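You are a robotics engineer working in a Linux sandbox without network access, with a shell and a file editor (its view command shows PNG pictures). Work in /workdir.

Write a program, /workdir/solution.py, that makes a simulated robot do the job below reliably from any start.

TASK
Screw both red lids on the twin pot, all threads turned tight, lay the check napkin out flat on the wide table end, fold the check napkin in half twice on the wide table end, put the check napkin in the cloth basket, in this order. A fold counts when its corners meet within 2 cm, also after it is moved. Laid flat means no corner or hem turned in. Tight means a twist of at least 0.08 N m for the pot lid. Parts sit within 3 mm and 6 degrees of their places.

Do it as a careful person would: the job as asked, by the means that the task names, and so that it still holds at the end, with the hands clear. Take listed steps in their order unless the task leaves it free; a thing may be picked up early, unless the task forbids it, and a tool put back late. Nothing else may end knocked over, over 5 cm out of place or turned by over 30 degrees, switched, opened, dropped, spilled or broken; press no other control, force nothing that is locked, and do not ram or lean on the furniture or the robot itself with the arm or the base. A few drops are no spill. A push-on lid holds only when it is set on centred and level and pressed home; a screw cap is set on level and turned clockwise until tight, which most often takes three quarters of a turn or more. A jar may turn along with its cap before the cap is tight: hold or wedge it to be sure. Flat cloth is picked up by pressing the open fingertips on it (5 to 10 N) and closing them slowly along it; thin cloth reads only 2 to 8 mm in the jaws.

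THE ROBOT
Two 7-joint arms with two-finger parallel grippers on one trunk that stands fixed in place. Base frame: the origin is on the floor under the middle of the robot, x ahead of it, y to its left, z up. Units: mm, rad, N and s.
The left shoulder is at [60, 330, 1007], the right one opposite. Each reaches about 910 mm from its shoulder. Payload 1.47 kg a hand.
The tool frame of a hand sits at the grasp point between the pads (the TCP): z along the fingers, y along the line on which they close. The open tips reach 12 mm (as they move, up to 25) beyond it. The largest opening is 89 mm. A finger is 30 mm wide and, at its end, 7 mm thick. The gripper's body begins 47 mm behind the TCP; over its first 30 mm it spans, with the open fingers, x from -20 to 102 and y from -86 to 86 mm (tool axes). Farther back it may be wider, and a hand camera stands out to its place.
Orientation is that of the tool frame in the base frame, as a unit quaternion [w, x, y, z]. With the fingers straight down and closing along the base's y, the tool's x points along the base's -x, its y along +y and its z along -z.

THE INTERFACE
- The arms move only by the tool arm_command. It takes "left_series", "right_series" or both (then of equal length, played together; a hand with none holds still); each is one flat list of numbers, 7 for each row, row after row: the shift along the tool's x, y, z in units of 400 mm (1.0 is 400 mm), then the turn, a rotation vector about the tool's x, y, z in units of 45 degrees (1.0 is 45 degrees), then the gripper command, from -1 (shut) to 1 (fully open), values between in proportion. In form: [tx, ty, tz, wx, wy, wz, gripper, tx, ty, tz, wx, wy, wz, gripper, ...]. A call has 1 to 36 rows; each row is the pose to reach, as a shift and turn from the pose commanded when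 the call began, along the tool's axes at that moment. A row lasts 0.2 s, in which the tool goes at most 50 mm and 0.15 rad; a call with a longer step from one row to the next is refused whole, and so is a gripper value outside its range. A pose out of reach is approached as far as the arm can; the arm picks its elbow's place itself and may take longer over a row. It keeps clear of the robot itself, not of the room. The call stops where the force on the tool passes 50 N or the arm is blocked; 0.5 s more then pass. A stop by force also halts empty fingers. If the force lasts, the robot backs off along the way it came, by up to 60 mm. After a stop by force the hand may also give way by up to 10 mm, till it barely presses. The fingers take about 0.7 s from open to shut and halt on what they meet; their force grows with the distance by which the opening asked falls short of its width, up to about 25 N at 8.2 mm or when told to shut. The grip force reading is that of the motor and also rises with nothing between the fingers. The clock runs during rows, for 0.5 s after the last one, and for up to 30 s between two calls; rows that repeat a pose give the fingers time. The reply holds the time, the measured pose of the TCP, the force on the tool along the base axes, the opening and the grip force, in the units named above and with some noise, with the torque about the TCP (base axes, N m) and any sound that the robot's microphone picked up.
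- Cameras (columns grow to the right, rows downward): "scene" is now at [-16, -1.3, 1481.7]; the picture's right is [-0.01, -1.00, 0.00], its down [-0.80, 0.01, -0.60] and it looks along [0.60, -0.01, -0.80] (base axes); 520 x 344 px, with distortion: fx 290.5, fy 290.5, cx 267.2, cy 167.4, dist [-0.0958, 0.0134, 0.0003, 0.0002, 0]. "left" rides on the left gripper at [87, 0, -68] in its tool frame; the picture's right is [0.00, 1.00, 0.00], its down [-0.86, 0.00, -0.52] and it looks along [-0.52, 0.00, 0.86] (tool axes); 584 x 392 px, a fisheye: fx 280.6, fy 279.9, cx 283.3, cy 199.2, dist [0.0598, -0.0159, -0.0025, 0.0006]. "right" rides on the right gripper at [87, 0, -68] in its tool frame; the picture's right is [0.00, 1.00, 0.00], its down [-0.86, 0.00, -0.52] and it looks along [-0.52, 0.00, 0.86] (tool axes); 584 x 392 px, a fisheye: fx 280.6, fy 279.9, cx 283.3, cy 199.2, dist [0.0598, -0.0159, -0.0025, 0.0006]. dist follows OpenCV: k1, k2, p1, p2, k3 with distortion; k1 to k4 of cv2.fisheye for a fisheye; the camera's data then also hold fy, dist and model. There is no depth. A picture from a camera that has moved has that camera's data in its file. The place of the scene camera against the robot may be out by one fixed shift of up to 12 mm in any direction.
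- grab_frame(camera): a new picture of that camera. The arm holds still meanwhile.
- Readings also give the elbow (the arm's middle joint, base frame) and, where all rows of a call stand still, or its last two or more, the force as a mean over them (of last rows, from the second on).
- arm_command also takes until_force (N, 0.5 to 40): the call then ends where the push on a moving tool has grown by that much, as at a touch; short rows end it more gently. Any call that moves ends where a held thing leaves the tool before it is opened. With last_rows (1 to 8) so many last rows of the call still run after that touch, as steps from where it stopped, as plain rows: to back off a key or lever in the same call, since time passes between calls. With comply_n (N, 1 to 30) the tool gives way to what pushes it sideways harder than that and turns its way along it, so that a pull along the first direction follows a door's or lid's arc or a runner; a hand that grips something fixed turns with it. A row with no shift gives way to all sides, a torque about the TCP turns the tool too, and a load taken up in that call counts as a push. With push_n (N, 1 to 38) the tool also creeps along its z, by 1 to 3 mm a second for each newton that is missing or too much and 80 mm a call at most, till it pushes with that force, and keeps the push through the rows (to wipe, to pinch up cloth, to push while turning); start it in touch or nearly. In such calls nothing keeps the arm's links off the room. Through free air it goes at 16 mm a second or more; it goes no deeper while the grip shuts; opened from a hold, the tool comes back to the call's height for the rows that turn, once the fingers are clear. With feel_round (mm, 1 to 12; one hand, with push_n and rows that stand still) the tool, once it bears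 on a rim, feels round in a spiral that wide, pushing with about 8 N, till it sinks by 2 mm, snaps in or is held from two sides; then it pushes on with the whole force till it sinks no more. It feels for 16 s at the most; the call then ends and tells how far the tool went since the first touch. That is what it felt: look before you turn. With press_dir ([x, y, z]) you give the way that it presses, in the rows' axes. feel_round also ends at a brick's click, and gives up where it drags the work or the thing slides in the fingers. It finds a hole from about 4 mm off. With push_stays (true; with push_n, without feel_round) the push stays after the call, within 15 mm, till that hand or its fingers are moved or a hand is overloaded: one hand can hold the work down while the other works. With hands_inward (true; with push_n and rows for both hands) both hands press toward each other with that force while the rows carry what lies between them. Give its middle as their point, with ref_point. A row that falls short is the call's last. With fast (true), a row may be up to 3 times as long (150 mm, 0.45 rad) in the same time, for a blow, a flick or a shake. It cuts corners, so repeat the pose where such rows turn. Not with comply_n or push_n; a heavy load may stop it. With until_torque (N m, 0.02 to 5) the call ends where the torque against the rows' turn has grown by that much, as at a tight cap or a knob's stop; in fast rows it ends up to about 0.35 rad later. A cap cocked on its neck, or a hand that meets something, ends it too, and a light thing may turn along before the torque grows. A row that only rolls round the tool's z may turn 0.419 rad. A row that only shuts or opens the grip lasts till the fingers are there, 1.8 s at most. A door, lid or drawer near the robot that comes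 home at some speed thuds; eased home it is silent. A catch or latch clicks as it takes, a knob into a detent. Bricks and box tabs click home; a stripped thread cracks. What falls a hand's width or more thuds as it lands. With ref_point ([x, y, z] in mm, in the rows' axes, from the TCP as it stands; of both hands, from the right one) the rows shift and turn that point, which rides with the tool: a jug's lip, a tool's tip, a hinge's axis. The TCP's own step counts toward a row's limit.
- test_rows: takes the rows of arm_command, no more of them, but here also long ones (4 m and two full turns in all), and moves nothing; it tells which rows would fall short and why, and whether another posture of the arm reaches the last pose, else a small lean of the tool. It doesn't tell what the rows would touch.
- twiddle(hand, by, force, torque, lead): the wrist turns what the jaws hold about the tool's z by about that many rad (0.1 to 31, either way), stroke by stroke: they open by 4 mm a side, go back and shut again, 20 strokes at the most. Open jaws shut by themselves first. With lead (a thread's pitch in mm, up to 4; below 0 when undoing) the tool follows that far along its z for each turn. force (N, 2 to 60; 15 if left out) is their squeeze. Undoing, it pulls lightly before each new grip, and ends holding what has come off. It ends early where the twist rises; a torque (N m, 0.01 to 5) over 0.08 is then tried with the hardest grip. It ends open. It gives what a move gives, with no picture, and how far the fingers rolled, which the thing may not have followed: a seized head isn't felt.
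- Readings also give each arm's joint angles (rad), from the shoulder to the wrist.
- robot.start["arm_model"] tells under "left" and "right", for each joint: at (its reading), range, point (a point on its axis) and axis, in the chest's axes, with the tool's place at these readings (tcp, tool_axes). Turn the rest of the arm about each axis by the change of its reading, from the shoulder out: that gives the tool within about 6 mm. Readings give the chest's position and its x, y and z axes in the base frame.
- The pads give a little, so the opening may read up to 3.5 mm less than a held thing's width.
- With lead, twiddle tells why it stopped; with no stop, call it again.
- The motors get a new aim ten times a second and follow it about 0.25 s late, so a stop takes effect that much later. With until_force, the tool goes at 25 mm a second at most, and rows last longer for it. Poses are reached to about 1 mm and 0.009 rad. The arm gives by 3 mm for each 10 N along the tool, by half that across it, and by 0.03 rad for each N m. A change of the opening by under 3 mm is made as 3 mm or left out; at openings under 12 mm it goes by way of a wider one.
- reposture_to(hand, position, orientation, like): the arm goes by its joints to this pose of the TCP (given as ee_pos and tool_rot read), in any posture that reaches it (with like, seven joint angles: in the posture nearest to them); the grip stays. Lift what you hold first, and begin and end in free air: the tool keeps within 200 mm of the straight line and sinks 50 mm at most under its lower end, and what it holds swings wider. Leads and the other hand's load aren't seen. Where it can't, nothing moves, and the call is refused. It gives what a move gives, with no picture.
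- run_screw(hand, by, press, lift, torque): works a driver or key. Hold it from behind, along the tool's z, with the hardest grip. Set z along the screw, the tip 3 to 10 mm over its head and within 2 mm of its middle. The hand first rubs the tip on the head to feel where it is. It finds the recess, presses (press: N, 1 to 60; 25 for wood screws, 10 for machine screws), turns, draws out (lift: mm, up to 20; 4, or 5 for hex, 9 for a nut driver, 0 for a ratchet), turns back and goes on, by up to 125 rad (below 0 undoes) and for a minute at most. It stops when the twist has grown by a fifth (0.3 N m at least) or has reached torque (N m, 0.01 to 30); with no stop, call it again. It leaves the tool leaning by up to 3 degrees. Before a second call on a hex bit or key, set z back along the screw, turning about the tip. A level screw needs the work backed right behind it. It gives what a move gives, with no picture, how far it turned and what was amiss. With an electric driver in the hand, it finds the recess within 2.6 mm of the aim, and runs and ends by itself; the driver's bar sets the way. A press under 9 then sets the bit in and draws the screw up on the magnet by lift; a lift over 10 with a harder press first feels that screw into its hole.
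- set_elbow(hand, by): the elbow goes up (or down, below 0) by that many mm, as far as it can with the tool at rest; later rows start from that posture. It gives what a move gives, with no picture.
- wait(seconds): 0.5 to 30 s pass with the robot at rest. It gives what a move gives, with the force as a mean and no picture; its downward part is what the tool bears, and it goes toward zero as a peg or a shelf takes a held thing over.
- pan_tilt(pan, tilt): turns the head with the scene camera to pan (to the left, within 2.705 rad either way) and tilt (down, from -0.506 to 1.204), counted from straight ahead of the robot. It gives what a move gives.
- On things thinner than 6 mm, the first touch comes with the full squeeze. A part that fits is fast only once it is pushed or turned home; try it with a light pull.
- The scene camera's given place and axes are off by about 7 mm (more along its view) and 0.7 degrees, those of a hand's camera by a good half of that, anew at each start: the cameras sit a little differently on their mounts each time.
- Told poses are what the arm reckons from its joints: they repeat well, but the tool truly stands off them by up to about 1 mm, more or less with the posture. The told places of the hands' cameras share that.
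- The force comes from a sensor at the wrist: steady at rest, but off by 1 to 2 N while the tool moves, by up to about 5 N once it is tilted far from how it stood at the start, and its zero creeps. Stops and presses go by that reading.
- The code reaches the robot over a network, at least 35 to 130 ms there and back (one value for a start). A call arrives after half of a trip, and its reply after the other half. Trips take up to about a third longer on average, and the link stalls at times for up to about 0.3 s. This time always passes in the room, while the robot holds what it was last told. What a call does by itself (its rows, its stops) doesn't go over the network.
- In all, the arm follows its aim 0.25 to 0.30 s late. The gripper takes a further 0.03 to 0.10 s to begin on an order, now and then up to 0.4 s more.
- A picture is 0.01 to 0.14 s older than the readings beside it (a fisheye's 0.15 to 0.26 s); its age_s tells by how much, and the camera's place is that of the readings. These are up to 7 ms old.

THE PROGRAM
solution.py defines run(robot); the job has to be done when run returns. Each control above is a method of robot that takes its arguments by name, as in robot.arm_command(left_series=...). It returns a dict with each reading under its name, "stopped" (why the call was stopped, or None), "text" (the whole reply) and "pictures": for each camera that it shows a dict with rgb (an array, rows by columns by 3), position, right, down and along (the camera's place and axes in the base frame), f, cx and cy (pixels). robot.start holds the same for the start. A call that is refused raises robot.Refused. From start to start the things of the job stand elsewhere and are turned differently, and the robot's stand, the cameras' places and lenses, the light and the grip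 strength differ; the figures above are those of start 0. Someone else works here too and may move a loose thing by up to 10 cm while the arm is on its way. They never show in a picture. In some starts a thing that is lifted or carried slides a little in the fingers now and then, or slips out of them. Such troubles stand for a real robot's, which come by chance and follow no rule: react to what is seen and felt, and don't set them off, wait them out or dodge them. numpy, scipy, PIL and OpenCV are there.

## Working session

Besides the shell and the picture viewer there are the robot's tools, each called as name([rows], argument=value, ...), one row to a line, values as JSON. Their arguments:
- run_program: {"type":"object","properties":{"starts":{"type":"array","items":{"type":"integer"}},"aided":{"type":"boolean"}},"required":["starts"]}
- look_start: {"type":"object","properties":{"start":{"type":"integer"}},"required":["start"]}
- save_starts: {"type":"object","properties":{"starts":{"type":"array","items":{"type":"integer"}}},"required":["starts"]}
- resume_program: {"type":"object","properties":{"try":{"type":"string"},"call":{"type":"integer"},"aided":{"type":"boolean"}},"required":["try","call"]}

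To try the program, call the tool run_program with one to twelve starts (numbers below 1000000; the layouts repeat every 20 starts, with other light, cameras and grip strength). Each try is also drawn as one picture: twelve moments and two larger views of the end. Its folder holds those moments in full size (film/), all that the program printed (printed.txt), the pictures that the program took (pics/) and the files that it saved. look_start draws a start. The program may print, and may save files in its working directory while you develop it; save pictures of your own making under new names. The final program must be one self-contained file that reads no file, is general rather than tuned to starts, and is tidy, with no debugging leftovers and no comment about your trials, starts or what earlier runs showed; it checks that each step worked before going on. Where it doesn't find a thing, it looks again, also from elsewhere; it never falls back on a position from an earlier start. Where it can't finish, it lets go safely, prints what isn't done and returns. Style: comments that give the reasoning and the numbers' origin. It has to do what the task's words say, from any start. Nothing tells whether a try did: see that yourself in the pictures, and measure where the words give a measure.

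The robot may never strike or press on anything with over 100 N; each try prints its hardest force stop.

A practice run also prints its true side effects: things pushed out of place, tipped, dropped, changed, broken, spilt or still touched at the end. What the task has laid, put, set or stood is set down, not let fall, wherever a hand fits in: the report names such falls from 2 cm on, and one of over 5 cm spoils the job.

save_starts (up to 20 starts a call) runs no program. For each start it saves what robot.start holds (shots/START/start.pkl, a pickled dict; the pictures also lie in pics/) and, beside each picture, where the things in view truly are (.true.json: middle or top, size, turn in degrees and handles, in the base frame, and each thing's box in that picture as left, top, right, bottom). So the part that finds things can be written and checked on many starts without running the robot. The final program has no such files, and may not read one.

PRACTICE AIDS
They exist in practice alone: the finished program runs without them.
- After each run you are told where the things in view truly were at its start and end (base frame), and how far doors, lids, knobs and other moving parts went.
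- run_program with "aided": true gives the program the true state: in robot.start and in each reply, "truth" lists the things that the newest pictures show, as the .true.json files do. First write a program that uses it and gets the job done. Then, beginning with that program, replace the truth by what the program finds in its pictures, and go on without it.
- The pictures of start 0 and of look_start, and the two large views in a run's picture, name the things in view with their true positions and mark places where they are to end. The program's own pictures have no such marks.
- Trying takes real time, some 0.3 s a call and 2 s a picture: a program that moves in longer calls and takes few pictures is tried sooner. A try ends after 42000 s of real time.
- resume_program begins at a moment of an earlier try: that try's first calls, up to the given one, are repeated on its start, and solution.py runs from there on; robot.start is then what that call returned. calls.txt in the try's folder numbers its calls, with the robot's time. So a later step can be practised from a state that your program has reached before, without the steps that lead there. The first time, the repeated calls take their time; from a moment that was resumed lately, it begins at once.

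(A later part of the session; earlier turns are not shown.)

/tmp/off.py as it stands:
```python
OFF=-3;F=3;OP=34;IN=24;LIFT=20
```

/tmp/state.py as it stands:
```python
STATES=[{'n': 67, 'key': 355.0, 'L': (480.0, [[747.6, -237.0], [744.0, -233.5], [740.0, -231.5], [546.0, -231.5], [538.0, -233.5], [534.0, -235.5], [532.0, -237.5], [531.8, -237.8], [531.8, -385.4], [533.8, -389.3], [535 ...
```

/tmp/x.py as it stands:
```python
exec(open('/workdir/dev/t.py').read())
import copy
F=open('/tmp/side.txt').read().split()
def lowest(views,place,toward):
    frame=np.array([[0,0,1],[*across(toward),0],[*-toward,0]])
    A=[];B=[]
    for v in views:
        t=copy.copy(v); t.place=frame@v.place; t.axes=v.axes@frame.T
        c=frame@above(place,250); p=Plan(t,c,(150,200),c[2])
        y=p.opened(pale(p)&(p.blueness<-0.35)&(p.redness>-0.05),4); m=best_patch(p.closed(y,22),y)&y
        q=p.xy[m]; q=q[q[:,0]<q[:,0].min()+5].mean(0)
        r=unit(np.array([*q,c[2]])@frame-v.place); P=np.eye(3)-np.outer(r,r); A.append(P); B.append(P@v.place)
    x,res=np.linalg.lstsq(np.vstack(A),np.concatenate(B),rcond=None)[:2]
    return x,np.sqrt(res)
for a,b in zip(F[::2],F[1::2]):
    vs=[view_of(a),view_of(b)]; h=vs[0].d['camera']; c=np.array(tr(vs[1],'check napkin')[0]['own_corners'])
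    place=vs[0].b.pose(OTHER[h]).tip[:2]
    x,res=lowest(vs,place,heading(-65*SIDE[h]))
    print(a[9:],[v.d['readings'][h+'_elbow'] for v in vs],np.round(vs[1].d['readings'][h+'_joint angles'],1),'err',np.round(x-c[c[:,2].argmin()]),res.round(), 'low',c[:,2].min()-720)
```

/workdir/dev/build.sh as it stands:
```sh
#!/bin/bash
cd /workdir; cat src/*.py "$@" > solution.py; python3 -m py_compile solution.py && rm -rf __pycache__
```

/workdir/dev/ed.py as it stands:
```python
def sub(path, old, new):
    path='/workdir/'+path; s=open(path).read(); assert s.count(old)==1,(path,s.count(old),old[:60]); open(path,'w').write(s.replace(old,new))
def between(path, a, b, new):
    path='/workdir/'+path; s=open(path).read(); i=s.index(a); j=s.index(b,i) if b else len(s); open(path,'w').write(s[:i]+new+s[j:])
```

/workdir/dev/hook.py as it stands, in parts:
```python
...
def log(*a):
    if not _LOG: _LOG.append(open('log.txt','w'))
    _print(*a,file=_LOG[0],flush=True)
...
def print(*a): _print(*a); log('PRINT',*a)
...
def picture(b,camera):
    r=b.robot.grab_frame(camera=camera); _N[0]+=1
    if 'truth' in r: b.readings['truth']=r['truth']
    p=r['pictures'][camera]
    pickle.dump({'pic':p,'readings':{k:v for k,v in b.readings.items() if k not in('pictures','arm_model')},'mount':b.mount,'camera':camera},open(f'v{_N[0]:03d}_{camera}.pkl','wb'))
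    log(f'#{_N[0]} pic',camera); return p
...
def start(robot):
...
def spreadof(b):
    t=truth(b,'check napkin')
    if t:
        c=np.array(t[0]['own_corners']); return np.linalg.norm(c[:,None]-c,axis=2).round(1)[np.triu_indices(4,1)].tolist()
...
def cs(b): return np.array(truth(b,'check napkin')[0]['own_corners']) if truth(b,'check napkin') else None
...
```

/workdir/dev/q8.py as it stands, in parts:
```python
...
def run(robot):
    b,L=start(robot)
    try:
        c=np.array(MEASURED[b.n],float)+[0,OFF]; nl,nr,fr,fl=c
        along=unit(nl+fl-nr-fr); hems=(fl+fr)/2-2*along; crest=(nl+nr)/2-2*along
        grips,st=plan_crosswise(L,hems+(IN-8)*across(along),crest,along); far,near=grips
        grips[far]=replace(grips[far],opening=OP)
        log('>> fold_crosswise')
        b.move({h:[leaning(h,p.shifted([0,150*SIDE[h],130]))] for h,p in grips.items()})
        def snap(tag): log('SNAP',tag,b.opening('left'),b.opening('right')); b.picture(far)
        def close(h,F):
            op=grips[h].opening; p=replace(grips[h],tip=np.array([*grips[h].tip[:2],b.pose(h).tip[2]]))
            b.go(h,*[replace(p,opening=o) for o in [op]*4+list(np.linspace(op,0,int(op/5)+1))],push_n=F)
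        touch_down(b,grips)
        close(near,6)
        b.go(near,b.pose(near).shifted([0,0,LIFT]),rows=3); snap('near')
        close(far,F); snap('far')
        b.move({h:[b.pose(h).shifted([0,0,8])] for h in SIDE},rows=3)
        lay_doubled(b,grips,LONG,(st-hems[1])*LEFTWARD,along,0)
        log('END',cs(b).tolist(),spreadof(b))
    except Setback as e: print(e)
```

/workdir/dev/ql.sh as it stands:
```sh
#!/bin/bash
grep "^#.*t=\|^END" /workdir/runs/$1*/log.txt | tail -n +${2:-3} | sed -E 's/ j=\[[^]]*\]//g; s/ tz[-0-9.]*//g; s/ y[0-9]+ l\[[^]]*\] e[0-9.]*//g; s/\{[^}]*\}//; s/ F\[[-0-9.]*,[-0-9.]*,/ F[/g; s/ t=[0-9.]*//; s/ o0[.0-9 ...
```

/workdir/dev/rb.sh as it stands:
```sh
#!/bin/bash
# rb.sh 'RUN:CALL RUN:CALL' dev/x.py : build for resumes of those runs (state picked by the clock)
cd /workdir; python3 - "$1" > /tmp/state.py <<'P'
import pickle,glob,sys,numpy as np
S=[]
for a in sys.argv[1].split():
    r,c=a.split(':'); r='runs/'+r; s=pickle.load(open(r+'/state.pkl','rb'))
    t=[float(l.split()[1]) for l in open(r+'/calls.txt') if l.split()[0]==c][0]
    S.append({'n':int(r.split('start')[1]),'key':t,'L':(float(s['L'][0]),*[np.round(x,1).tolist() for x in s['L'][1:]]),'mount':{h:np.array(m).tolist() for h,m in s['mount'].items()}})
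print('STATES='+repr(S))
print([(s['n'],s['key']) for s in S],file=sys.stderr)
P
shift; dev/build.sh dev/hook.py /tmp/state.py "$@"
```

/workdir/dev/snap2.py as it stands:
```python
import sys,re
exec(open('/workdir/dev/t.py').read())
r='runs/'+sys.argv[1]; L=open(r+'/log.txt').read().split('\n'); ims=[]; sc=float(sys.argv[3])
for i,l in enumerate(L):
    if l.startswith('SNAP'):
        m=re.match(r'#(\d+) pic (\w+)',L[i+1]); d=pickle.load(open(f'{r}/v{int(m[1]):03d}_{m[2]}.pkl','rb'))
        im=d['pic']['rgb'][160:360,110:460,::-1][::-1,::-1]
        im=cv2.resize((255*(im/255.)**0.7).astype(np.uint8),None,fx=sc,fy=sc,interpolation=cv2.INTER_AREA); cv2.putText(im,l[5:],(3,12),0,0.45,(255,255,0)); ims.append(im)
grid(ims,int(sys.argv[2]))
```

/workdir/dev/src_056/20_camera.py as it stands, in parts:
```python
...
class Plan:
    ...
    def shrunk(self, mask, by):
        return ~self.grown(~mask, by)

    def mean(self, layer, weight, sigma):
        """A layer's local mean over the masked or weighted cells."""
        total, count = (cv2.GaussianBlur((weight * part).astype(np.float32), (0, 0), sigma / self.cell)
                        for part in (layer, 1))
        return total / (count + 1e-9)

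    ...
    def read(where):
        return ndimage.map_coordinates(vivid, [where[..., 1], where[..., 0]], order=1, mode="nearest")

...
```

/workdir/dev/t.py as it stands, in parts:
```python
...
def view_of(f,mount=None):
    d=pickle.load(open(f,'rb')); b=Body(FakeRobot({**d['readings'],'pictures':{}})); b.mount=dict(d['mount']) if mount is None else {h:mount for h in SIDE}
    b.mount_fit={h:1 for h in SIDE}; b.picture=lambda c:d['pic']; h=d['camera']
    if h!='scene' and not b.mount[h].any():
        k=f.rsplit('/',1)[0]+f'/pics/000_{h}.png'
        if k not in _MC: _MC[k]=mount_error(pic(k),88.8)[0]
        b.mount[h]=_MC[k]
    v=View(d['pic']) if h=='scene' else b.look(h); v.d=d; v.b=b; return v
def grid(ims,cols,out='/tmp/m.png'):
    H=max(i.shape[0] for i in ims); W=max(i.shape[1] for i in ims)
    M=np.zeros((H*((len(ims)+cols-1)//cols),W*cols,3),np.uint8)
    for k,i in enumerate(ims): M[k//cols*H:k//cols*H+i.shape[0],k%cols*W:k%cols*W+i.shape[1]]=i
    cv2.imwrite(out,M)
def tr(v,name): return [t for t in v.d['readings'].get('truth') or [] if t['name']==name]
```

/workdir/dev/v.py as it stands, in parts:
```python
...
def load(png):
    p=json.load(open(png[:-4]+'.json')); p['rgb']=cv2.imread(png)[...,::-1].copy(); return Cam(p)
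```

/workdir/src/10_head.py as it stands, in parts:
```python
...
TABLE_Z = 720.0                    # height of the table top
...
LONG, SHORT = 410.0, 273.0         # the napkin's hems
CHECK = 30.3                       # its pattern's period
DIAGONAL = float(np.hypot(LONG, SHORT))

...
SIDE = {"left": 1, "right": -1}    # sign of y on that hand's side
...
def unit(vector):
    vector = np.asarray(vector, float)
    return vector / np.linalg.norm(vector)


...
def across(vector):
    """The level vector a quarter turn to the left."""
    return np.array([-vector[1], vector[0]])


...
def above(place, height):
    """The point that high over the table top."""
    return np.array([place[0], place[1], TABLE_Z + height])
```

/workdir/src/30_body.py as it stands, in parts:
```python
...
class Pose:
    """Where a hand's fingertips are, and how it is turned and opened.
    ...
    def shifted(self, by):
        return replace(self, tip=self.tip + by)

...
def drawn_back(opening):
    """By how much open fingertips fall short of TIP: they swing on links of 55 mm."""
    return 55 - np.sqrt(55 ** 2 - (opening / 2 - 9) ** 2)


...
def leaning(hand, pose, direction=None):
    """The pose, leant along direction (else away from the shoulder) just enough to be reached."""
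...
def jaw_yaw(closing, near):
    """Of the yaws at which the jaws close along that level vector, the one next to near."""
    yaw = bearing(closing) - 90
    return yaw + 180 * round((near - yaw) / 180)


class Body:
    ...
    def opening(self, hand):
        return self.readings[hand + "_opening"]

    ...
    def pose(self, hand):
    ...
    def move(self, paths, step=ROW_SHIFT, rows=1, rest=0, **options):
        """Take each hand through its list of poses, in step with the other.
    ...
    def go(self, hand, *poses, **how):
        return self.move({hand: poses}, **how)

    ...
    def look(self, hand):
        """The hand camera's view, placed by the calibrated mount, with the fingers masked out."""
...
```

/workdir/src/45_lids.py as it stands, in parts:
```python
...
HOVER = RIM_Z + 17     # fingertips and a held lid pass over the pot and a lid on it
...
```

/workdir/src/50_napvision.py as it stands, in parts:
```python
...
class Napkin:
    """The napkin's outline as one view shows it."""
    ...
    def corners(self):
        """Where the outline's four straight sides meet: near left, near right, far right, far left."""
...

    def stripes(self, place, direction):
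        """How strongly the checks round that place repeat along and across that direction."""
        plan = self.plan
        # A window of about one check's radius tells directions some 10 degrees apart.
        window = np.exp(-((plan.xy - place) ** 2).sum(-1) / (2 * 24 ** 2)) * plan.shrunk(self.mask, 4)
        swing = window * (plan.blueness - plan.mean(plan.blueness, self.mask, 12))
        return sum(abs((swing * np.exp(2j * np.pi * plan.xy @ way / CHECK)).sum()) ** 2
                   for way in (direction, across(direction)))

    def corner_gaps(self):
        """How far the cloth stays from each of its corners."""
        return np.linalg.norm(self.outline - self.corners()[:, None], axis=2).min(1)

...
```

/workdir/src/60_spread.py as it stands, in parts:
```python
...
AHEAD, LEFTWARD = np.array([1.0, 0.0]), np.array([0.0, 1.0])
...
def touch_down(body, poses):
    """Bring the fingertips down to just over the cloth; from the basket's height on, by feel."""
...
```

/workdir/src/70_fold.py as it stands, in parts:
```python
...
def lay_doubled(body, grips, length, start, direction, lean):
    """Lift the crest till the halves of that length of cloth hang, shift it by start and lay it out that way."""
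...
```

resume_program(try="060_start67", call=164, aided=true)

```text
start 67: the program ran to its end; ended at 395 s after 13 calls; force stops 0; side effects: none; picture: runs/073_start67/film.png
truly, at the start (base frame, mm): twin pot middle [690.0, -310.0, 759.0], turned -90.0 degrees; pot lid middle [585.0, -265.0, 731.0], turned -90.0 degrees; pot lid middle [585.0, -355.0, 731.0], turned -90.0 degrees; check napkin middle [681.0, 20.0, 739.0], its own corners [[618.0, 74.0, 724.0], [660.0, -60.0, 731.0], [633.0, -91.0, 738.0], [725.0, 94.0, 721.0]], 30% lying open; wide table end top [665.0, 0.0, 720.0], turned 90.0 degrees; cloth basket top [643.0, 409.0, 724.0], turned -89.0 degrees; dish cloth middle [581.0, -601.0, 723.0], its own corners [[644.0, -657.0, 721.0], [645.0, -650.0, 723.0], [642.0, -650.0, 724.0], [639.0, -655.0, 725.0]], 27% lying open; cloth basket middle [643.0, 409.0, 737.0], turned -89.0 degrees; food container middle [760.0, -590.0, 746.0], turned 94.0 degrees
truly, at the end (base frame, mm): twin pot middle [692.0, -311.0, 759.0], turned -94.0 degrees; pot lid middle [695.0, -270.0, 790.0], turned -98.0 degrees; pot lid middle [690.0, -352.0, 790.0], turned -94.0 degrees; check napkin middle [547.0, 85.0, 727.0], its own corners [[532.0, 29.0, 721.0], [561.0, 16.0, 723.0], [645.0, 4.0, 725.0], [645.0, 21.0, 723.0]], 33% lying open; wide table end top [665.0, 0.0, 720.0], turned 90.0 degrees; cloth basket top [643.0, 409.0, 724.0], turned -89.0 degrees; cloth basket middle [643.0, 409.0, 737.0], turned -89.0 degrees; pastry brush middle [795.0, 540.0, 726.0], turned -94.0 degrees; wide bowl middle [1012.0, 123.0, 761.0], turned 90.0 degrees; ribbed bowl middle [1020.0, 279.0, 761.0], turned 90.0 degrees; pastry wrapper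 middle [1048.0, 138.0, 730.0], its own corners [[1067.0, 118.0, 740.0], [1058.0, 161.0, 747.0], [1031.0, 157.0, 724.0], [1031.0, 112.0, 724.0]], 93% lying open
```

```bash
cd /workdir; dev/ql.sh 073; python3 dev/snap2.py 073_start67 2 1.3
```

```text
#3 L[633.2,32.8,8.9] op34.4 F[0.7] R[530.4,28.5,10.2] op34.0 F[0.0] | [[638,246,721],[646,-170,721],[645,-173,722],[641,239,721]] top730
#4 R[533.8,31.6,6.1] op4.0 F[6.0] | [[625,242,721],[630,-164,721],[627,-166,722],[628,236,721]] top733
#5 R[533,31,23] op0.8 F[-0.2] | [[626,243,721],[631,-165,721],[627,-167,722],[628,237,721]] top742
#7 L[633.8,32.7,4.6] op2.0 F[1.7] | [[628,241,721],[631,-165,721],[635,-160,723],[635,225,721]] top742
#9 L[633.7,32.7,11.4] op2.0 F[1.0] R[533,30,31] op0.8 F[-0.1] | [[628,241,721],[631,-165,721],[635,-160,723],[636,225,721]] top750
#10 L[632,-52,220] op2.0 F[0.6] R[531,-56,219] op0.8 F[0.0] | [[523,12,721],[571,-37,721],[640,-57,743],[651,-49,746]] top949
#11 L[630.8,195.7,11.3] op2.0 F[1.5] R[528.0,192.9,12.1] op0.8 F[0.2] | [[532,29,721],[561,16,723],[644,4,725],[645,21,723]] top756
#12 L[630.8,195.8,11.3] op14.8 F[0.8] R[528.1,193.1,11.3] op14.8 F[0.0] | [[532,29,721],[561,16,723],[645,4,725],[645,21,723]] top754
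#13 L[631,212,81] op14.8 F[0.9] R[528,209,82] op14.8 F[-0.5] | [[532,29,721],[561,16,723],[645,4,725],[645,21,723]] top754
END [[532.0, 29.0, 721.0], [561.0, 16.0, 723.0], [645.0, 4.0, 725.0], [645.0, 21.0, 723.0]] [31.8, 115.8, 113.3, 84.9, 84.1, 17.1]
```

View /tmp/m.png

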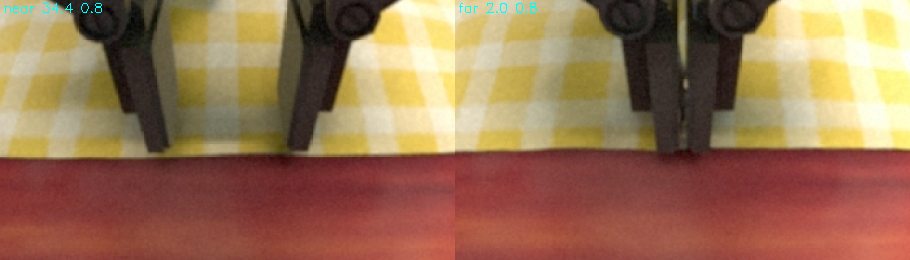

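```bash
cd /workdir
cat > dev/q9.py <<'E'
MEASURED={67:[[506, 242], [509, -173], [646, -173], [644, 249]],76:[[361, 345], [354, -70], [491, -73], [499, 347]]}
def run(robot):
    b,L=start(robot)
    try:
        c=np.array(MEASURED[b.n],float)+[0,OFF]; nl,nr,fr,fl=c
        along=unit(nl+fl-nr-fr); hems=(fl+fr)/2-2*along; crest=(nl+nr)/2-2*along; out=-across(along)
        far,near='left','right'; st=-45
        grips={h:Pose(above(p,15*np.sin(np.radians(l))),jaw_yaw(along,180)+t,l*out,op) for h,p,t,l,op in ((far,hems-IN*out,0,LEAN,OP),(near,crest+(NIN+12)*out,180,LEAN+10,NOP))}
        log('>> fold_crosswise')
        b.move({h:[leaning(h,p.shifted([0,150*SIDE[h],130]))] for h,p in grips.items()})
        def snap(tag): log('SNAP',tag,b.opening('left'),b.opening('right')); b.picture(far)
        touch_down(b,grips)
        lev={h:replace(p,tip=np.array([*p.tip[:2],b.pose(h).tip[2]])) for h,p in grips.items()}
        n=int(NOP/5)+1
        ops={near:[NOP]*4+list(np.linspace(NOP,0,n))+[0]*LAG,far:[OP]*(4+LAG)+list(np.linspace(OP,END,n))}
        b.move({h:[replace(lev[h],opening=o).shifted([0,0,drawn_back(ops[h][0])-drawn_back(o)]) for o in ops[h]] for h in SIDE},push_n=F)
        snap('gathered')
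        b.move({h:[b.pose(h).shifted([0,0,z])] for h,z in ((far,HOVER),(near,HOVER+NUP))},rows=2)
        p=b.pose(far)
        b.go(far,*[replace(p,opening=o).shifted([0,0,drawn_back(END)-drawn_back(o)]) for o in np.linspace(END,0,int(END/6)+1)],rest=1); snap('shut')
        b.move({h:[b.pose(h).shifted([0,0,8])] for h in SIDE},rows=3)
        lay_doubled(b,grips,LONG,(st-hems[1])*LEFTWARD,along,0)
        log('END',cs(b).tolist(),spreadof(b))
    except Setback as e: print(e)
E
echo 'OFF=0;F=4;OP=76;END=40;IN=16;NIN=4;NOP=36;LEAN=0;LAG=1;HOVER=3;NUP=0' > /tmp/off.py; dev/rb.sh '060_start67:164' /tmp/off.py dev/q9.py
```

```text
[(67, 355.0)]
```

resume_program(try="060_start67", call=164, aided=true)

```text
start 67: the program ran to its end; ended at 399 s after 13 calls; force stops 0; side effects: none; picture: runs/074_start67/film.png
truly, at the start (base frame, mm): twin pot middle [690.0, -310.0, 759.0], turned -90.0 degrees; pot lid middle [585.0, -265.0, 731.0], turned -90.0 degrees; pot lid middle [585.0, -355.0, 731.0], turned -90.0 degrees; check napkin middle [681.0, 20.0, 739.0], its own corners [[618.0, 74.0, 724.0], [660.0, -60.0, 731.0], [633.0, -91.0, 738.0], [725.0, 94.0, 721.0]], 30% lying open; wide table end top [665.0, 0.0, 720.0], turned 90.0 degrees; cloth basket top [643.0, 409.0, 724.0], turned -89.0 degrees; dish cloth middle [581.0, -601.0, 723.0], its own corners [[644.0, -657.0, 721.0], [645.0, -650.0, 723.0], [642.0, -650.0, 724.0], [639.0, -655.0, 725.0]], 27% lying open; cloth basket middle [643.0, 409.0, 737.0], turned -89.0 degrees; food container middle [760.0, -590.0, 746.0], turned 94.0 degrees
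truly, at the end (base frame, mm): twin pot middle [692.0, -311.0, 759.0], turned -94.0 degrees; pot lid middle [695.0, -270.0, 790.0], turned -98.0 degrees; check napkin middle [591.0, 131.0, 723.0], its own corners [[656.0, 30.0, 721.0], [671.0, 41.0, 721.0], [672.0, 42.0, 724.0], [663.0, 48.0, 723.0]], 26% lying open; wide table end top [665.0, 0.0, 720.0], turned 90.0 degrees; cloth basket top [643.0, 409.0, 724.0], turned -89.0 degrees; cloth basket middle [643.0, 409.0, 737.0], turned -89.0 degrees; pastry brush middle [795.0, 540.0, 726.0], turned -94.0 degrees; wide bowl middle [1012.0, 123.0, 761.0], turned 90.0 degrees; ribbed bowl middle [1020.0, 279.0, 761.0], turned 90.0 degrees; pastry wrapper middle [1048.0, 138.0, 730.0], its own corners [[1067.0, 118.0, 740.0], [1058.0, 161.0, 747.0], [1031.0, 157.0, 724.0], [1031.0, 112.0, 724.0]], 93% lying open
```

```bash
cd /workdir; dev/ql.sh 074; python3 dev/snap2.py 074_start67 2 1.3
```

```text
#3 L[629.1,35.8,-2.3] op75.6 F[1.1] R[523.6,32.8,7.6] op35.6 F[0.1] | [[638,246,721],[646,-170,721],[645,-173,722],[641,239,721]] top730
#4 L[630.2,35.1,0.8] op38.8 F[4.0] R[525.4,33.5,2.7] op2.8 F[4.9] | [[643,227,721],[650,-152,721],[649,-154,722],[645,221,721]] top748
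#6 L[628.7,35.1,1.5] op38.8 F[0.6] R[525.2,32.4,3.0] op2.8 F[0.8] | [[643,227,721],[651,-152,721],[649,-154,722],[645,221,721]] top749
#7 L[628.9,35.1,2.3] op10.8 F[1.5] | [[647,223,721],[654,-148,721],[654,-149,722],[649,216,721]] top746
#9 L[628.6,35.3,10.0] op10.8 F[0.8] R[525.4,32.2,10.9] op2.8 F[0.0] | [[647,223,721],[655,-147,721],[654,-148,722],[649,216,721]] top754
#10 L[629,-45,215] op10.8 F[0.3] R[523,-48,216] op2.8 F[-0.2] | [[644,-32,741],[660,-42,754],[662,-47,757],[656,-28,759]] top960
#11 L[627.9,204.9,9.8] op10.8 F[0.6] R[523.3,200.4,8.9] op2.8 F[1.0] | [[652,18,721],[666,26,721],[666,25,724],[659,36,723]] top754
#12 L[627.8,204.0,9.8] op14.8 F[0.6] R[523.0,199.8,7.9] op14.8 F[0.2] | [[652,18,721],[666,26,721],[667,25,724],[659,36,723]] top755
#13 L[628,221,80] op14.8 F[0.6] R[523,216,78] op14.8 F[-0.1] | [[656,30,721],[671,41,721],[672,42,724],[663,48,723]] top737
END [[656.0, 30.0, 721.0], [671.0, 41.0, 721.0], [672.0, 42.0, 724.0], [663.0, 48.0, 723.0]] [18.6, 20.2, 19.4, 3.3, 10.8, 10.9]
```

View /tmp/m.png

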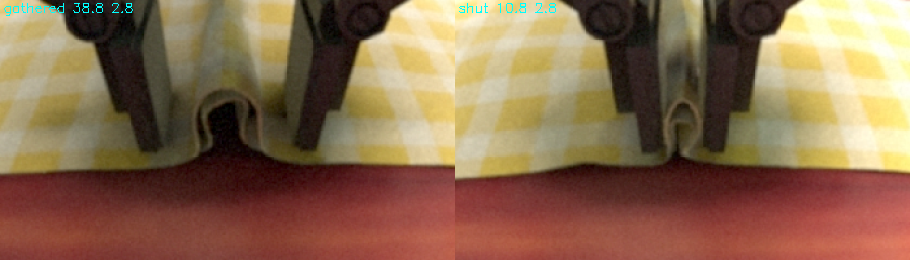

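```bash
cd /workdir; echo 'OFF=-5;F=4;OP=76;END=40;IN=16;NIN=4;NOP=36;LEAN=0;LAG=1;HOVER=3;NUP=0' > /tmp/off.py; dev/rb.sh '060_start67:164' /tmp/off.py dev/q9.py
```

```text
[(67, 355.0)]
```

resume_program(try="060_start67", call=164, aided=true)

```text
start 67: the program ran to its end; ended at 404 s after 13 calls; force stops 0; side effects: none; picture: runs/075_start67/film.png
truly, at the start (base frame, mm): twin pot middle [690.0, -310.0, 759.0], turned -90.0 degrees; pot lid middle [585.0, -265.0, 731.0], turned -90.0 degrees; pot lid middle [585.0, -355.0, 731.0], turned -90.0 degrees; check napkin middle [681.0, 20.0, 739.0], its own corners [[618.0, 74.0, 724.0], [660.0, -60.0, 731.0], [633.0, -91.0, 738.0], [725.0, 94.0, 721.0]], 30% lying open; wide table end top [665.0, 0.0, 720.0], turned 90.0 degrees; cloth basket top [643.0, 409.0, 724.0], turned -89.0 degrees; dish cloth middle [581.0, -601.0, 723.0], its own corners [[644.0, -657.0, 721.0], [645.0, -650.0, 723.0], [642.0, -650.0, 724.0], [639.0, -655.0, 725.0]], 27% lying open; cloth basket middle [643.0, 409.0, 737.0], turned -89.0 degrees; food container middle [760.0, -590.0, 746.0], turned 94.0 degrees
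truly, at the end (base frame, mm): twin pot middle [692.0, -311.0, 759.0], turned -94.0 degrees; pot lid middle [695.0, -270.0, 790.0], turned -98.0 degrees; check napkin middle [571.0, 108.0, 725.0], its own corners [[591.0, -28.0, 721.0], [562.0, -10.0, 725.0], [660.0, 35.0, 722.0], [670.0, 35.0, 727.0]], 32% lying open; wide table end top [665.0, 0.0, 720.0], turned 90.0 degrees; cloth basket top [643.0, 409.0, 724.0], turned -89.0 degrees; cloth basket middle [643.0, 409.0, 737.0], turned -89.0 degrees; pastry brush middle [795.0, 540.0, 726.0], turned -94.0 degrees; wide bowl middle [1012.0, 123.0, 761.0], turned 90.0 degrees; ribbed bowl middle [1020.0, 279.0, 761.0], turned 90.0 degrees; pastry wrapper middle [1048.0, 138.0, 730.0], its own corners [[1067.0, 118.0, 740.0], [1058.0, 161.0, 747.0], [1031.0, 157.0, 724.0], [1031.0, 112.0, 724.0]], 93% lying open
```

```bash
cd /workdir; dev/ql.sh 075; python3 - <<'E'
exec(open('/workdir/dev/t.py').read())
ims=[]
for r in ('074','075'):
    for f in sorted(glob.glob(f'/workdir/runs/{r}_start67/v*.pkl')):
        d=pickle.load(open(f,'rb')); im=d['pic']['rgb'][215:320,215:355,::-1][::-1,::-1]
        ims.append(cv2.resize((255*(im/255.)**0.7).astype(np.uint8),None,fx=3,fy=3,interpolation=cv2.INTER_CUBIC))
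grid(ims,2)
E
```

```text
#3 L[628.0,29.9,-2.2] op75.6 F[0.8] R[524.2,27.4,8.1] op35.6 F[0.1] | [[638,246,721],[646,-170,721],[645,-173,722],[641,239,721]] top730
#4 L[630.1,30.8,0.6] op38.8 F[5.1] R[525.0,27.9,3.0] op3.6 F[3.1] | [[651,224,721],[651,-148,721],[650,-151,723],[652,218,721]] top747
#6 L[629.3,30.9,0.9] op38.4 F[1.5] R[523.7,27.7,4.0] op3.6 F[0.1] | [[651,224,721],[651,-148,721],[650,-150,723],[652,218,721]] top747
#7 L[629.3,30.8,1.9] op9.6 F[1.6] | [[658,218,721],[661,-138,721],[661,-139,722],[660,211,721]] top748
#9 L[628.9,31.0,9.5] op9.6 F[0.9] R[524.3,27.6,11.8] op3.6 F[-0.1] | [[658,218,721],[662,-138,721],[661,-138,722],[660,211,721]] top756
#10 L[629,-45,215] op9.6 F[0.3] R[524,-48,215] op3.6 F[-0.1] | [[603,-11,721],[573,-59,726],[659,-52,771],[669,-43,758]] top963
#11 L[628.6,203.9,8.3] op9.6 F[0.3] R[522.9,200.2,9.0] op3.6 F[0.6] | [[593,-25,721],[563,-9,730],[660,35,722],[670,35,727]] top755
#12 L[628.5,204.0,8.4] op14.8 F[0.3] R[522.7,200.1,8.7] op14.8 F[0.1] | [[591,-28,721],[562,-10,726],[660,35,722],[670,35,727]] top755
#13 L[629,220,79] op14.8 F[0.4] R[522,216,78] op14.8 F[-0.3] | [[591,-28,721],[562,-10,725],[660,35,722],[670,35,727]] top745
END [[591.0, -28.0, 721.0], [562.0, -10.0, 725.0], [660.0, 35.0, 722.0], [670.0, 35.0, 727.0]] [34.4, 93.4, 101.2, 107.9, 117.0, 11.2]
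```

View /tmp/m.png

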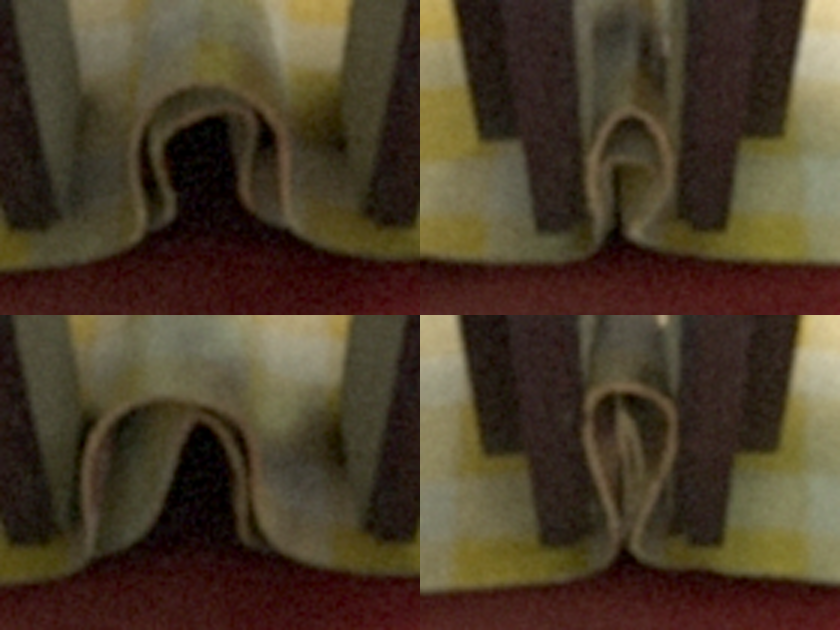

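```bash
cd /workdir
cat > dev/ph.py <<'E'
exec(open('/workdir/dev/t.py').read())
import re,sys
def phase(n,place,along,s1=40,s2=30):
    p=n.plan; d=p.xy-place
    w=np.exp(-(d@along)**2/(2*s1**2)-(d@across(along))**2/(2*s2**2))*p.shrunk(n.mask,4)
    sw=w*(p.blueness-p.mean(p.blueness,n.mask,14))
    z=(sw*np.exp(2j*np.pi*(d@along)/CHECK)).sum(); return np.angle(z)/2/np.pi*CHECK
for f in sorted(glob.glob('/workdir/runs/056_*/log.txt'))+sorted(glob.glob('/workdir/runs/06[01]_*/log.txt')):
    L=open(f).read().split('\n')
    for i,l in enumerate(L):
        if l.startswith('>> fold_lengthwise'):
            pics=[re.match(r'#(\d+) pic (\w+)',x) for x in L[:i]]; pics=[m for m in pics if m][-2:]
            vs=[view_of(f[:-7]+f'v{int(m[1]):03d}_{m[2]}.pkl') for m in pics]; t=tr(vs[1],'check napkin')[0]; own=np.array(t['own_corners'])
            out=[]
            for v in vs:
                n=Napkin(v,t['centre'],(220,330)); c=n.corners(); ax=unit(c[0]+c[3]-c[1]-c[2])
                out.append([round(phase(n,c.mean(0)+k*across(ax),ax),1) for k in (-90,0,90)]+[round(phase(n,c.mean(0),across(ax)),1)])
            print(f.split('/')[-2],[int(np.linalg.norm(own[:,:2]-p,axis=1).argmin()) for p in c],np.array(out).tolist())
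E
python3 dev/ph.py
```

```text
056_start60 [0, 1, 2, 3] [[-4.9, -5.5, -5.0, -6.3], [-4.8, -5.5, -4.9, -6.8]]
056_start60 [0, 1, 2, 3] [[-6.0, -6.0, -5.8, -6.5], [-6.1, -6.3, -6.0, -7.1]]
056_start61 [0, 1, 2, 3] [[-4.5, -5.7, -7.7, -6.2], [-5.0, -6.8, -9.3, -5.5]]
056_start62 [0, 1, 2, 3] [[-5.3, -4.2, -2.3, -6.3], [-6.3, -5.2, -3.3, -6.8]]
056_start62 [1, 0, 3, 2] [[5.6, 6.6, 7.5, -6.5], [5.0, 5.6, 6.0, -4.8]]
056_start64 [3, 2, 1, 0] [[-3.4, -6.0, -9.3, 6.1], [-5.6, -8.4, -11.8, 5.8]]
056_start64 [0, 1, 2, 3] [[-5.3, -5.1, -5.7, -5.7], [-7.5, -7.4, -8.2, -5.9]]
056_start66 [2, 3, 0, 1] [[6.4, 5.6, 5.1, 5.7], [6.8, 5.7, 5.1, 5.0]]
056_start66 [2, 3, 0, 1] [[7.0, 5.5, 4.3, 5.6], [7.0, 5.5, 4.3, 4.9]]
056_start67 [0, 1, 2, 3] [[-7.3, -6.1, -3.9, -6.2], [-8.1, -7.2, -5.2, -7.1]]
056_start67 [0, 1, 2, 3] [[-6.6, -7.1, -7.0, -6.5], [-7.2, -8.2, -8.5, -7.9]]
056_start69 [3, 2, 1, 0] [[-6.2, -5.4, -4.3, 5.4], [-7.1, -6.0, -4.6, 4.4]]
056_start69 [0, 1, 2, 3] [[-5.6, -5.3, -3.6, -6.3], [-6.0, -5.5, -3.7, -8.0]]
056_start71 [3, 2, 1, 0] [[-3.1, -3.1, -3.9, 5.7], [-5.3, -5.4, -6.3, 5.2]]
056_start71 [0, 1, 2, 3] [[-5.1, -4.6, -3.7, -6.9], [-7.5, -7.3, -6.7, -7.4]]
056_start73 [0, 1, 2, 3] [[-6.6, -6.2, -6.2, -5.5], [-6.3, -5.8, -5.8, -5.4]]
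056_start73 [3, 2, 1, 0] [[-6.8, -5.9, -5.8, 5.5], [-6.7, -5.7, -5.6, 5.1]]
056_start76 [3, 2, 1, 0] [[-4.3, -7.2, -8.4, 5.1], [-4.4, -7.1, -8.4, 3.9]]
056_start76 [3, 2, 1, 0] [[-4.5, -5.8, -6.2, 5.8], [-4.7, -6.0, -6.4, 4.6]]
060_start67 [0, 1, 2, 3] [[-8.0, -7.0, -6.0, -5.9], [-8.3, -7.4, -6.5, -7.2]]
061_start76 [3, 2, 1, 0] [[-5.5, -6.6, -7.1, 6.0], [-5.9, -6.7, -7.0, 4.9]]
```

```bash
cd /workdir
python3 - <<'E'
exec(open('/workdir/dev/ed.py').read())
between('src/50_napvision.py','    def stripes(self','    def corner_gaps','''    def wave(self, place, direction):
        """The checks' swing along that direction round that place; its phase tells where white lies."""
        plan = self.plan
        # A window of about one check's radius tells directions some 10 degrees apart.
        cloth = plan.shrunk(self.mask & plan.seen, 4)
        swing = np.exp(-((plan.xy - place) ** 2).sum(-1) / (2 * 24 ** 2)) * cloth * (plan.blueness - plan.mean(plan.blueness, cloth, 12))
        return (swing * np.exp(2j * np.pi * (plan.xy - place) @ direction / CHECK)).sum()

    def stripes(self, place, direction):
        """How strongly the checks round that place repeat along and across that direction."""
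        return sum(abs(self.wave(place, way)) ** 2 for way in (direction, across(direction)))

    def to_middle(self, place, along):
        """How far along from a place within 6 mm of it the uppermost layer's middle line runs."""
        white = np.angle(self.wave(place, along)) / (2 * np.pi) * CHECK
        return min(white + np.array([MIDDLE_OFF_WHITE, -MIDDLE_OFF_WHITE]), key=abs)

''')
sub('src/10_head.py',"DIAGONAL = ","MIDDLE_OFF_WHITE = 6.1             # from the middle of a white stripe to the napkin's\nDIAGONAL = ")
E
cat > dev/q10.py <<'E'
MEASURED={67:[[506, 242], [509, -173], [646, -173], [644, 249]],76:[[361, 345], [354, -70], [491, -73], [499, 347]]}
def run(robot):
    b,L=start(robot)
    try:
        c=np.array(MEASURED[b.n],float); nl,nr,fr,fl=c
        along=unit(nl+fl-nr-fr); hems=(fl+fr)/2; crest=(nl+nr)/2; out=-across(along)
        far,near='left','right'; st=-45
        grips={h:Pose(above(p,15*np.sin(np.radians(l))),jaw_yaw(along,180)+t,l*out,op) for h,p,t,l,op in ((far,hems-IN*out,0,LEAN,OP),(near,crest+(NIN+12)*out,180,LEAN+10,NOP))}
        log('>> fold_crosswise')
        b.move({h:[leaning(h,p.shifted([0,150*SIDE[h],130])),p.shifted([0,0,100]),p.shifted([0,0,45])] for h,p in grips.items()},rest=2)
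        for h,p in grips.items():
            by=Napkin(b.look(h),p.tip,90,TABLE_Z+3).to_middle(p.tip[:2],along); log('END middle',h,by,p.tip[1]+by)
            grips[h]=p.shifted([*(by+OFF)*along,0])
        def snap(tag): log('SNAP',tag,b.opening('left'),b.opening('right')); b.picture(far)
        touch_down(b,grips)
        lev={h:replace(p,tip=np.array([*p.tip[:2],b.pose(h).tip[2]])) for h,p in grips.items()}
        n=int(NOP/5)+1
        ops={near:[NOP]*4+list(np.linspace(NOP,0,n))+[0]*LAG,far:[OP]*(4+LAG)+list(np.linspace(OP,END,n))}
        b.move({h:[replace(lev[h],opening=o).shifted([0,0,drawn_back(ops[h][0])-drawn_back(o)]) for o in ops[h]] for h in SIDE},push_n=F)
        snap('gathered')
        b.move({h:[b.pose(h).shifted([0,0,z])] for h,z in ((far,HOVER),(near,HOVER+NUP))},rows=2)
        p=b.pose(far)
        b.go(far,*[replace(p,opening=o).shifted([0,0,drawn_back(END)-drawn_back(o)]) for o in np.linspace(END,0,int(END/6)+1)],rest=1); snap('shut')
        b.move({h:[b.pose(h).shifted([0,0,8])] for h in SIDE},rows=3)
        lay_doubled(b,grips,LONG,(st-hems[1])*LEFTWARD,along,0)
        log('END',cs(b).tolist(),spreadof(b))
    except Setback as e: print(e)
E
cat > dev/z.py <<'E'
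import sys,re
exec(open('/workdir/dev/t.py').read())
ims=[]
for r in sys.argv[2:]:
  for f in sorted(glob.glob(f'/workdir/runs/{r}*/log.txt')):
    L=open(f).read().split('\n')
    for i,l in enumerate(L):
        if l.startswith('SNAP'):
            m=re.match(r'#(\d+) pic (\w+)',L[i+1]); d=pickle.load(open(f'{f[:-7]}v{int(m[1]):03d}_{m[2]}.pkl','rb'))
            im=d['pic']['rgb'][215:320,215:355,::-1][::-1,::-1]
            im=cv2.resize((255*(im/255.)**0.7).astype(np.uint8),None,fx=1.8,fy=1.8,interpolation=cv2.INTER_CUBIC); cv2.putText(im,f.split('/')[-2].replace('_start','/')+l[4:],(3,12),0,0.4,(255,255,0)); ims.append(im)
grid(ims,int(sys.argv[1]))
E
echo 'OFF=0;F=4;OP=72;END=44;IN=16;NIN=4;NOP=32;LEAN=0;LAG=2;HOVER=3;NUP=0' > /tmp/off.py; dev/rb.sh '060_start67:164' /tmp/off.py dev/q10.py
```

```text
[(67, 355.0)]
```

resume_program(try="060_start67", call=164, aided=true)

```text
start 67: the program ran to its end; ended at 408 s after 15 calls; force stops 0; side effects: none; picture: runs/076_start67/film.png
truly, at the start (base frame, mm): twin pot middle [690.0, -310.0, 759.0], turned -90.0 degrees; pot lid middle [585.0, -265.0, 731.0], turned -90.0 degrees; pot lid middle [585.0, -355.0, 731.0], turned -90.0 degrees; check napkin middle [681.0, 20.0, 739.0], its own corners [[618.0, 74.0, 724.0], [660.0, -60.0, 731.0], [633.0, -91.0, 738.0], [725.0, 94.0, 721.0]], 30% lying open; wide table end top [665.0, 0.0, 720.0], turned 90.0 degrees; cloth basket top [643.0, 409.0, 724.0], turned -89.0 degrees; dish cloth middle [581.0, -601.0, 723.0], its own corners [[644.0, -657.0, 721.0], [645.0, -650.0, 723.0], [642.0, -650.0, 724.0], [639.0, -655.0, 725.0]], 27% lying open; cloth basket middle [643.0, 409.0, 737.0], turned -89.0 degrees; food container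 middle [760.0, -590.0, 746.0], turned 94.0 degrees
truly, at the end (base frame, mm): twin pot middle [692.0, -311.0, 759.0], turned -94.0 degrees; pot lid middle [695.0, -270.0, 790.0], turned -98.0 degrees; check napkin middle [588.0, 121.0, 724.0], its own corners [[643.0, 10.0, 721.0], [663.0, 27.0, 721.0], [673.0, 37.0, 722.0], [662.0, 41.0, 724.0]], 27% lying open; wide table end top [665.0, 0.0, 720.0], turned 90.0 degrees; cloth basket top [643.0, 409.0, 724.0], turned -89.0 degrees; cloth basket middle [643.0, 409.0, 737.0], turned -89.0 degrees; pastry brush middle [795.0, 540.0, 726.0], turned -94.0 degrees; wide bowl middle [1012.0, 123.0, 761.0], turned 90.0 degrees; ribbed bowl middle [1020.0, 279.0, 761.0], turned 90.0 degrees; pastry wrapper middle [1048.0, 138.0, 730.0], its own corners [[1067.0, 118.0, 740.0], [1058.0, 161.0, 747.0], [1031.0, 157.0, 724.0], [1031.0, 112.0, 724.0]], 93% lying open
```

```bash
cd /workdir; dev/ql.sh 076 2; python3 dev/z.py 2 076
```

```text
END middle left -3.3243371105219577 34.5800851444039
END middle right 0.30897370632547005 34.904551451399605
#4 L[629,35,38] op71.6 F[0.7] R[523,36,47] op31.6 F[0.1] | [[638,246,721],[646,-170,721],[645,-173,722],[641,239,721]] top730
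#5 L[628.7,34.5,-1.4] op71.6 F[1.1] R[524.3,35.0,8.1] op31.6 F[0.3] | [[638,246,721],[646,-170,721],[645,-173,722],[641,239,721]] top730
#6 L[630.9,33.9,0.1] op42.4 F[4.4] R[525.5,35.7,2.5] op2.8 F[4.2] | [[640,231,721],[644,-157,721],[642,-159,722],[643,225,721]] top744
#8 L[629.0,34.2,0.8] op42.4 F[0.7] R[524.3,34.6,2.9] op2.8 F[0.6] | [[640,231,721],[645,-156,721],[643,-158,722],[642,224,721]] top745
#9 L[628.9,34.0,1.8] op10.8 F[1.5] | [[649,223,721],[653,-149,721],[652,-150,722],[651,216,721]] top746
#11 L[628.9,34.1,10.0] op10.8 F[0.0] R[524.9,35.3,11.1] op2.8 F[0.2] | [[649,223,721],[654,-148,721],[653,-149,722],[651,215,721]] top754
#12 L[631,-49,215] op10.8 F[0.5] R[523,-48,216] op2.8 F[0.0] | [[643,-38,740],[661,-51,754],[665,-55,757],[656,-41,759]] top960
#13 L[627.0,199.9,8.9] op10.8 F[1.3] R[521.8,200.0,8.7] op2.8 F[1.1] | [[642,8,721],[657,19,721],[657,17,725],[659,44,727]] top752
#14 L[626.9,201.1,8.7] op14.8 F[0.7] R[521.3,200.4,8.1] op14.8 F[-0.1] | [[642,8,721],[657,19,721],[657,17,725],[659,44,727]] top753
#15 L[627,217,79] op14.8 F[0.2] R[522,216,78] op14.8 F[0.0] | [[643,10,721],[663,27,721],[673,37,722],[662,41,724]] top745
END [[643.0, 10.0, 721.0], [663.0, 27.0, 721.0], [673.0, 37.0, 722.0], [662.0, 41.0, 724.0]] [26.2, 40.4, 36.5, 14.2, 14.4, 11.9]
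```

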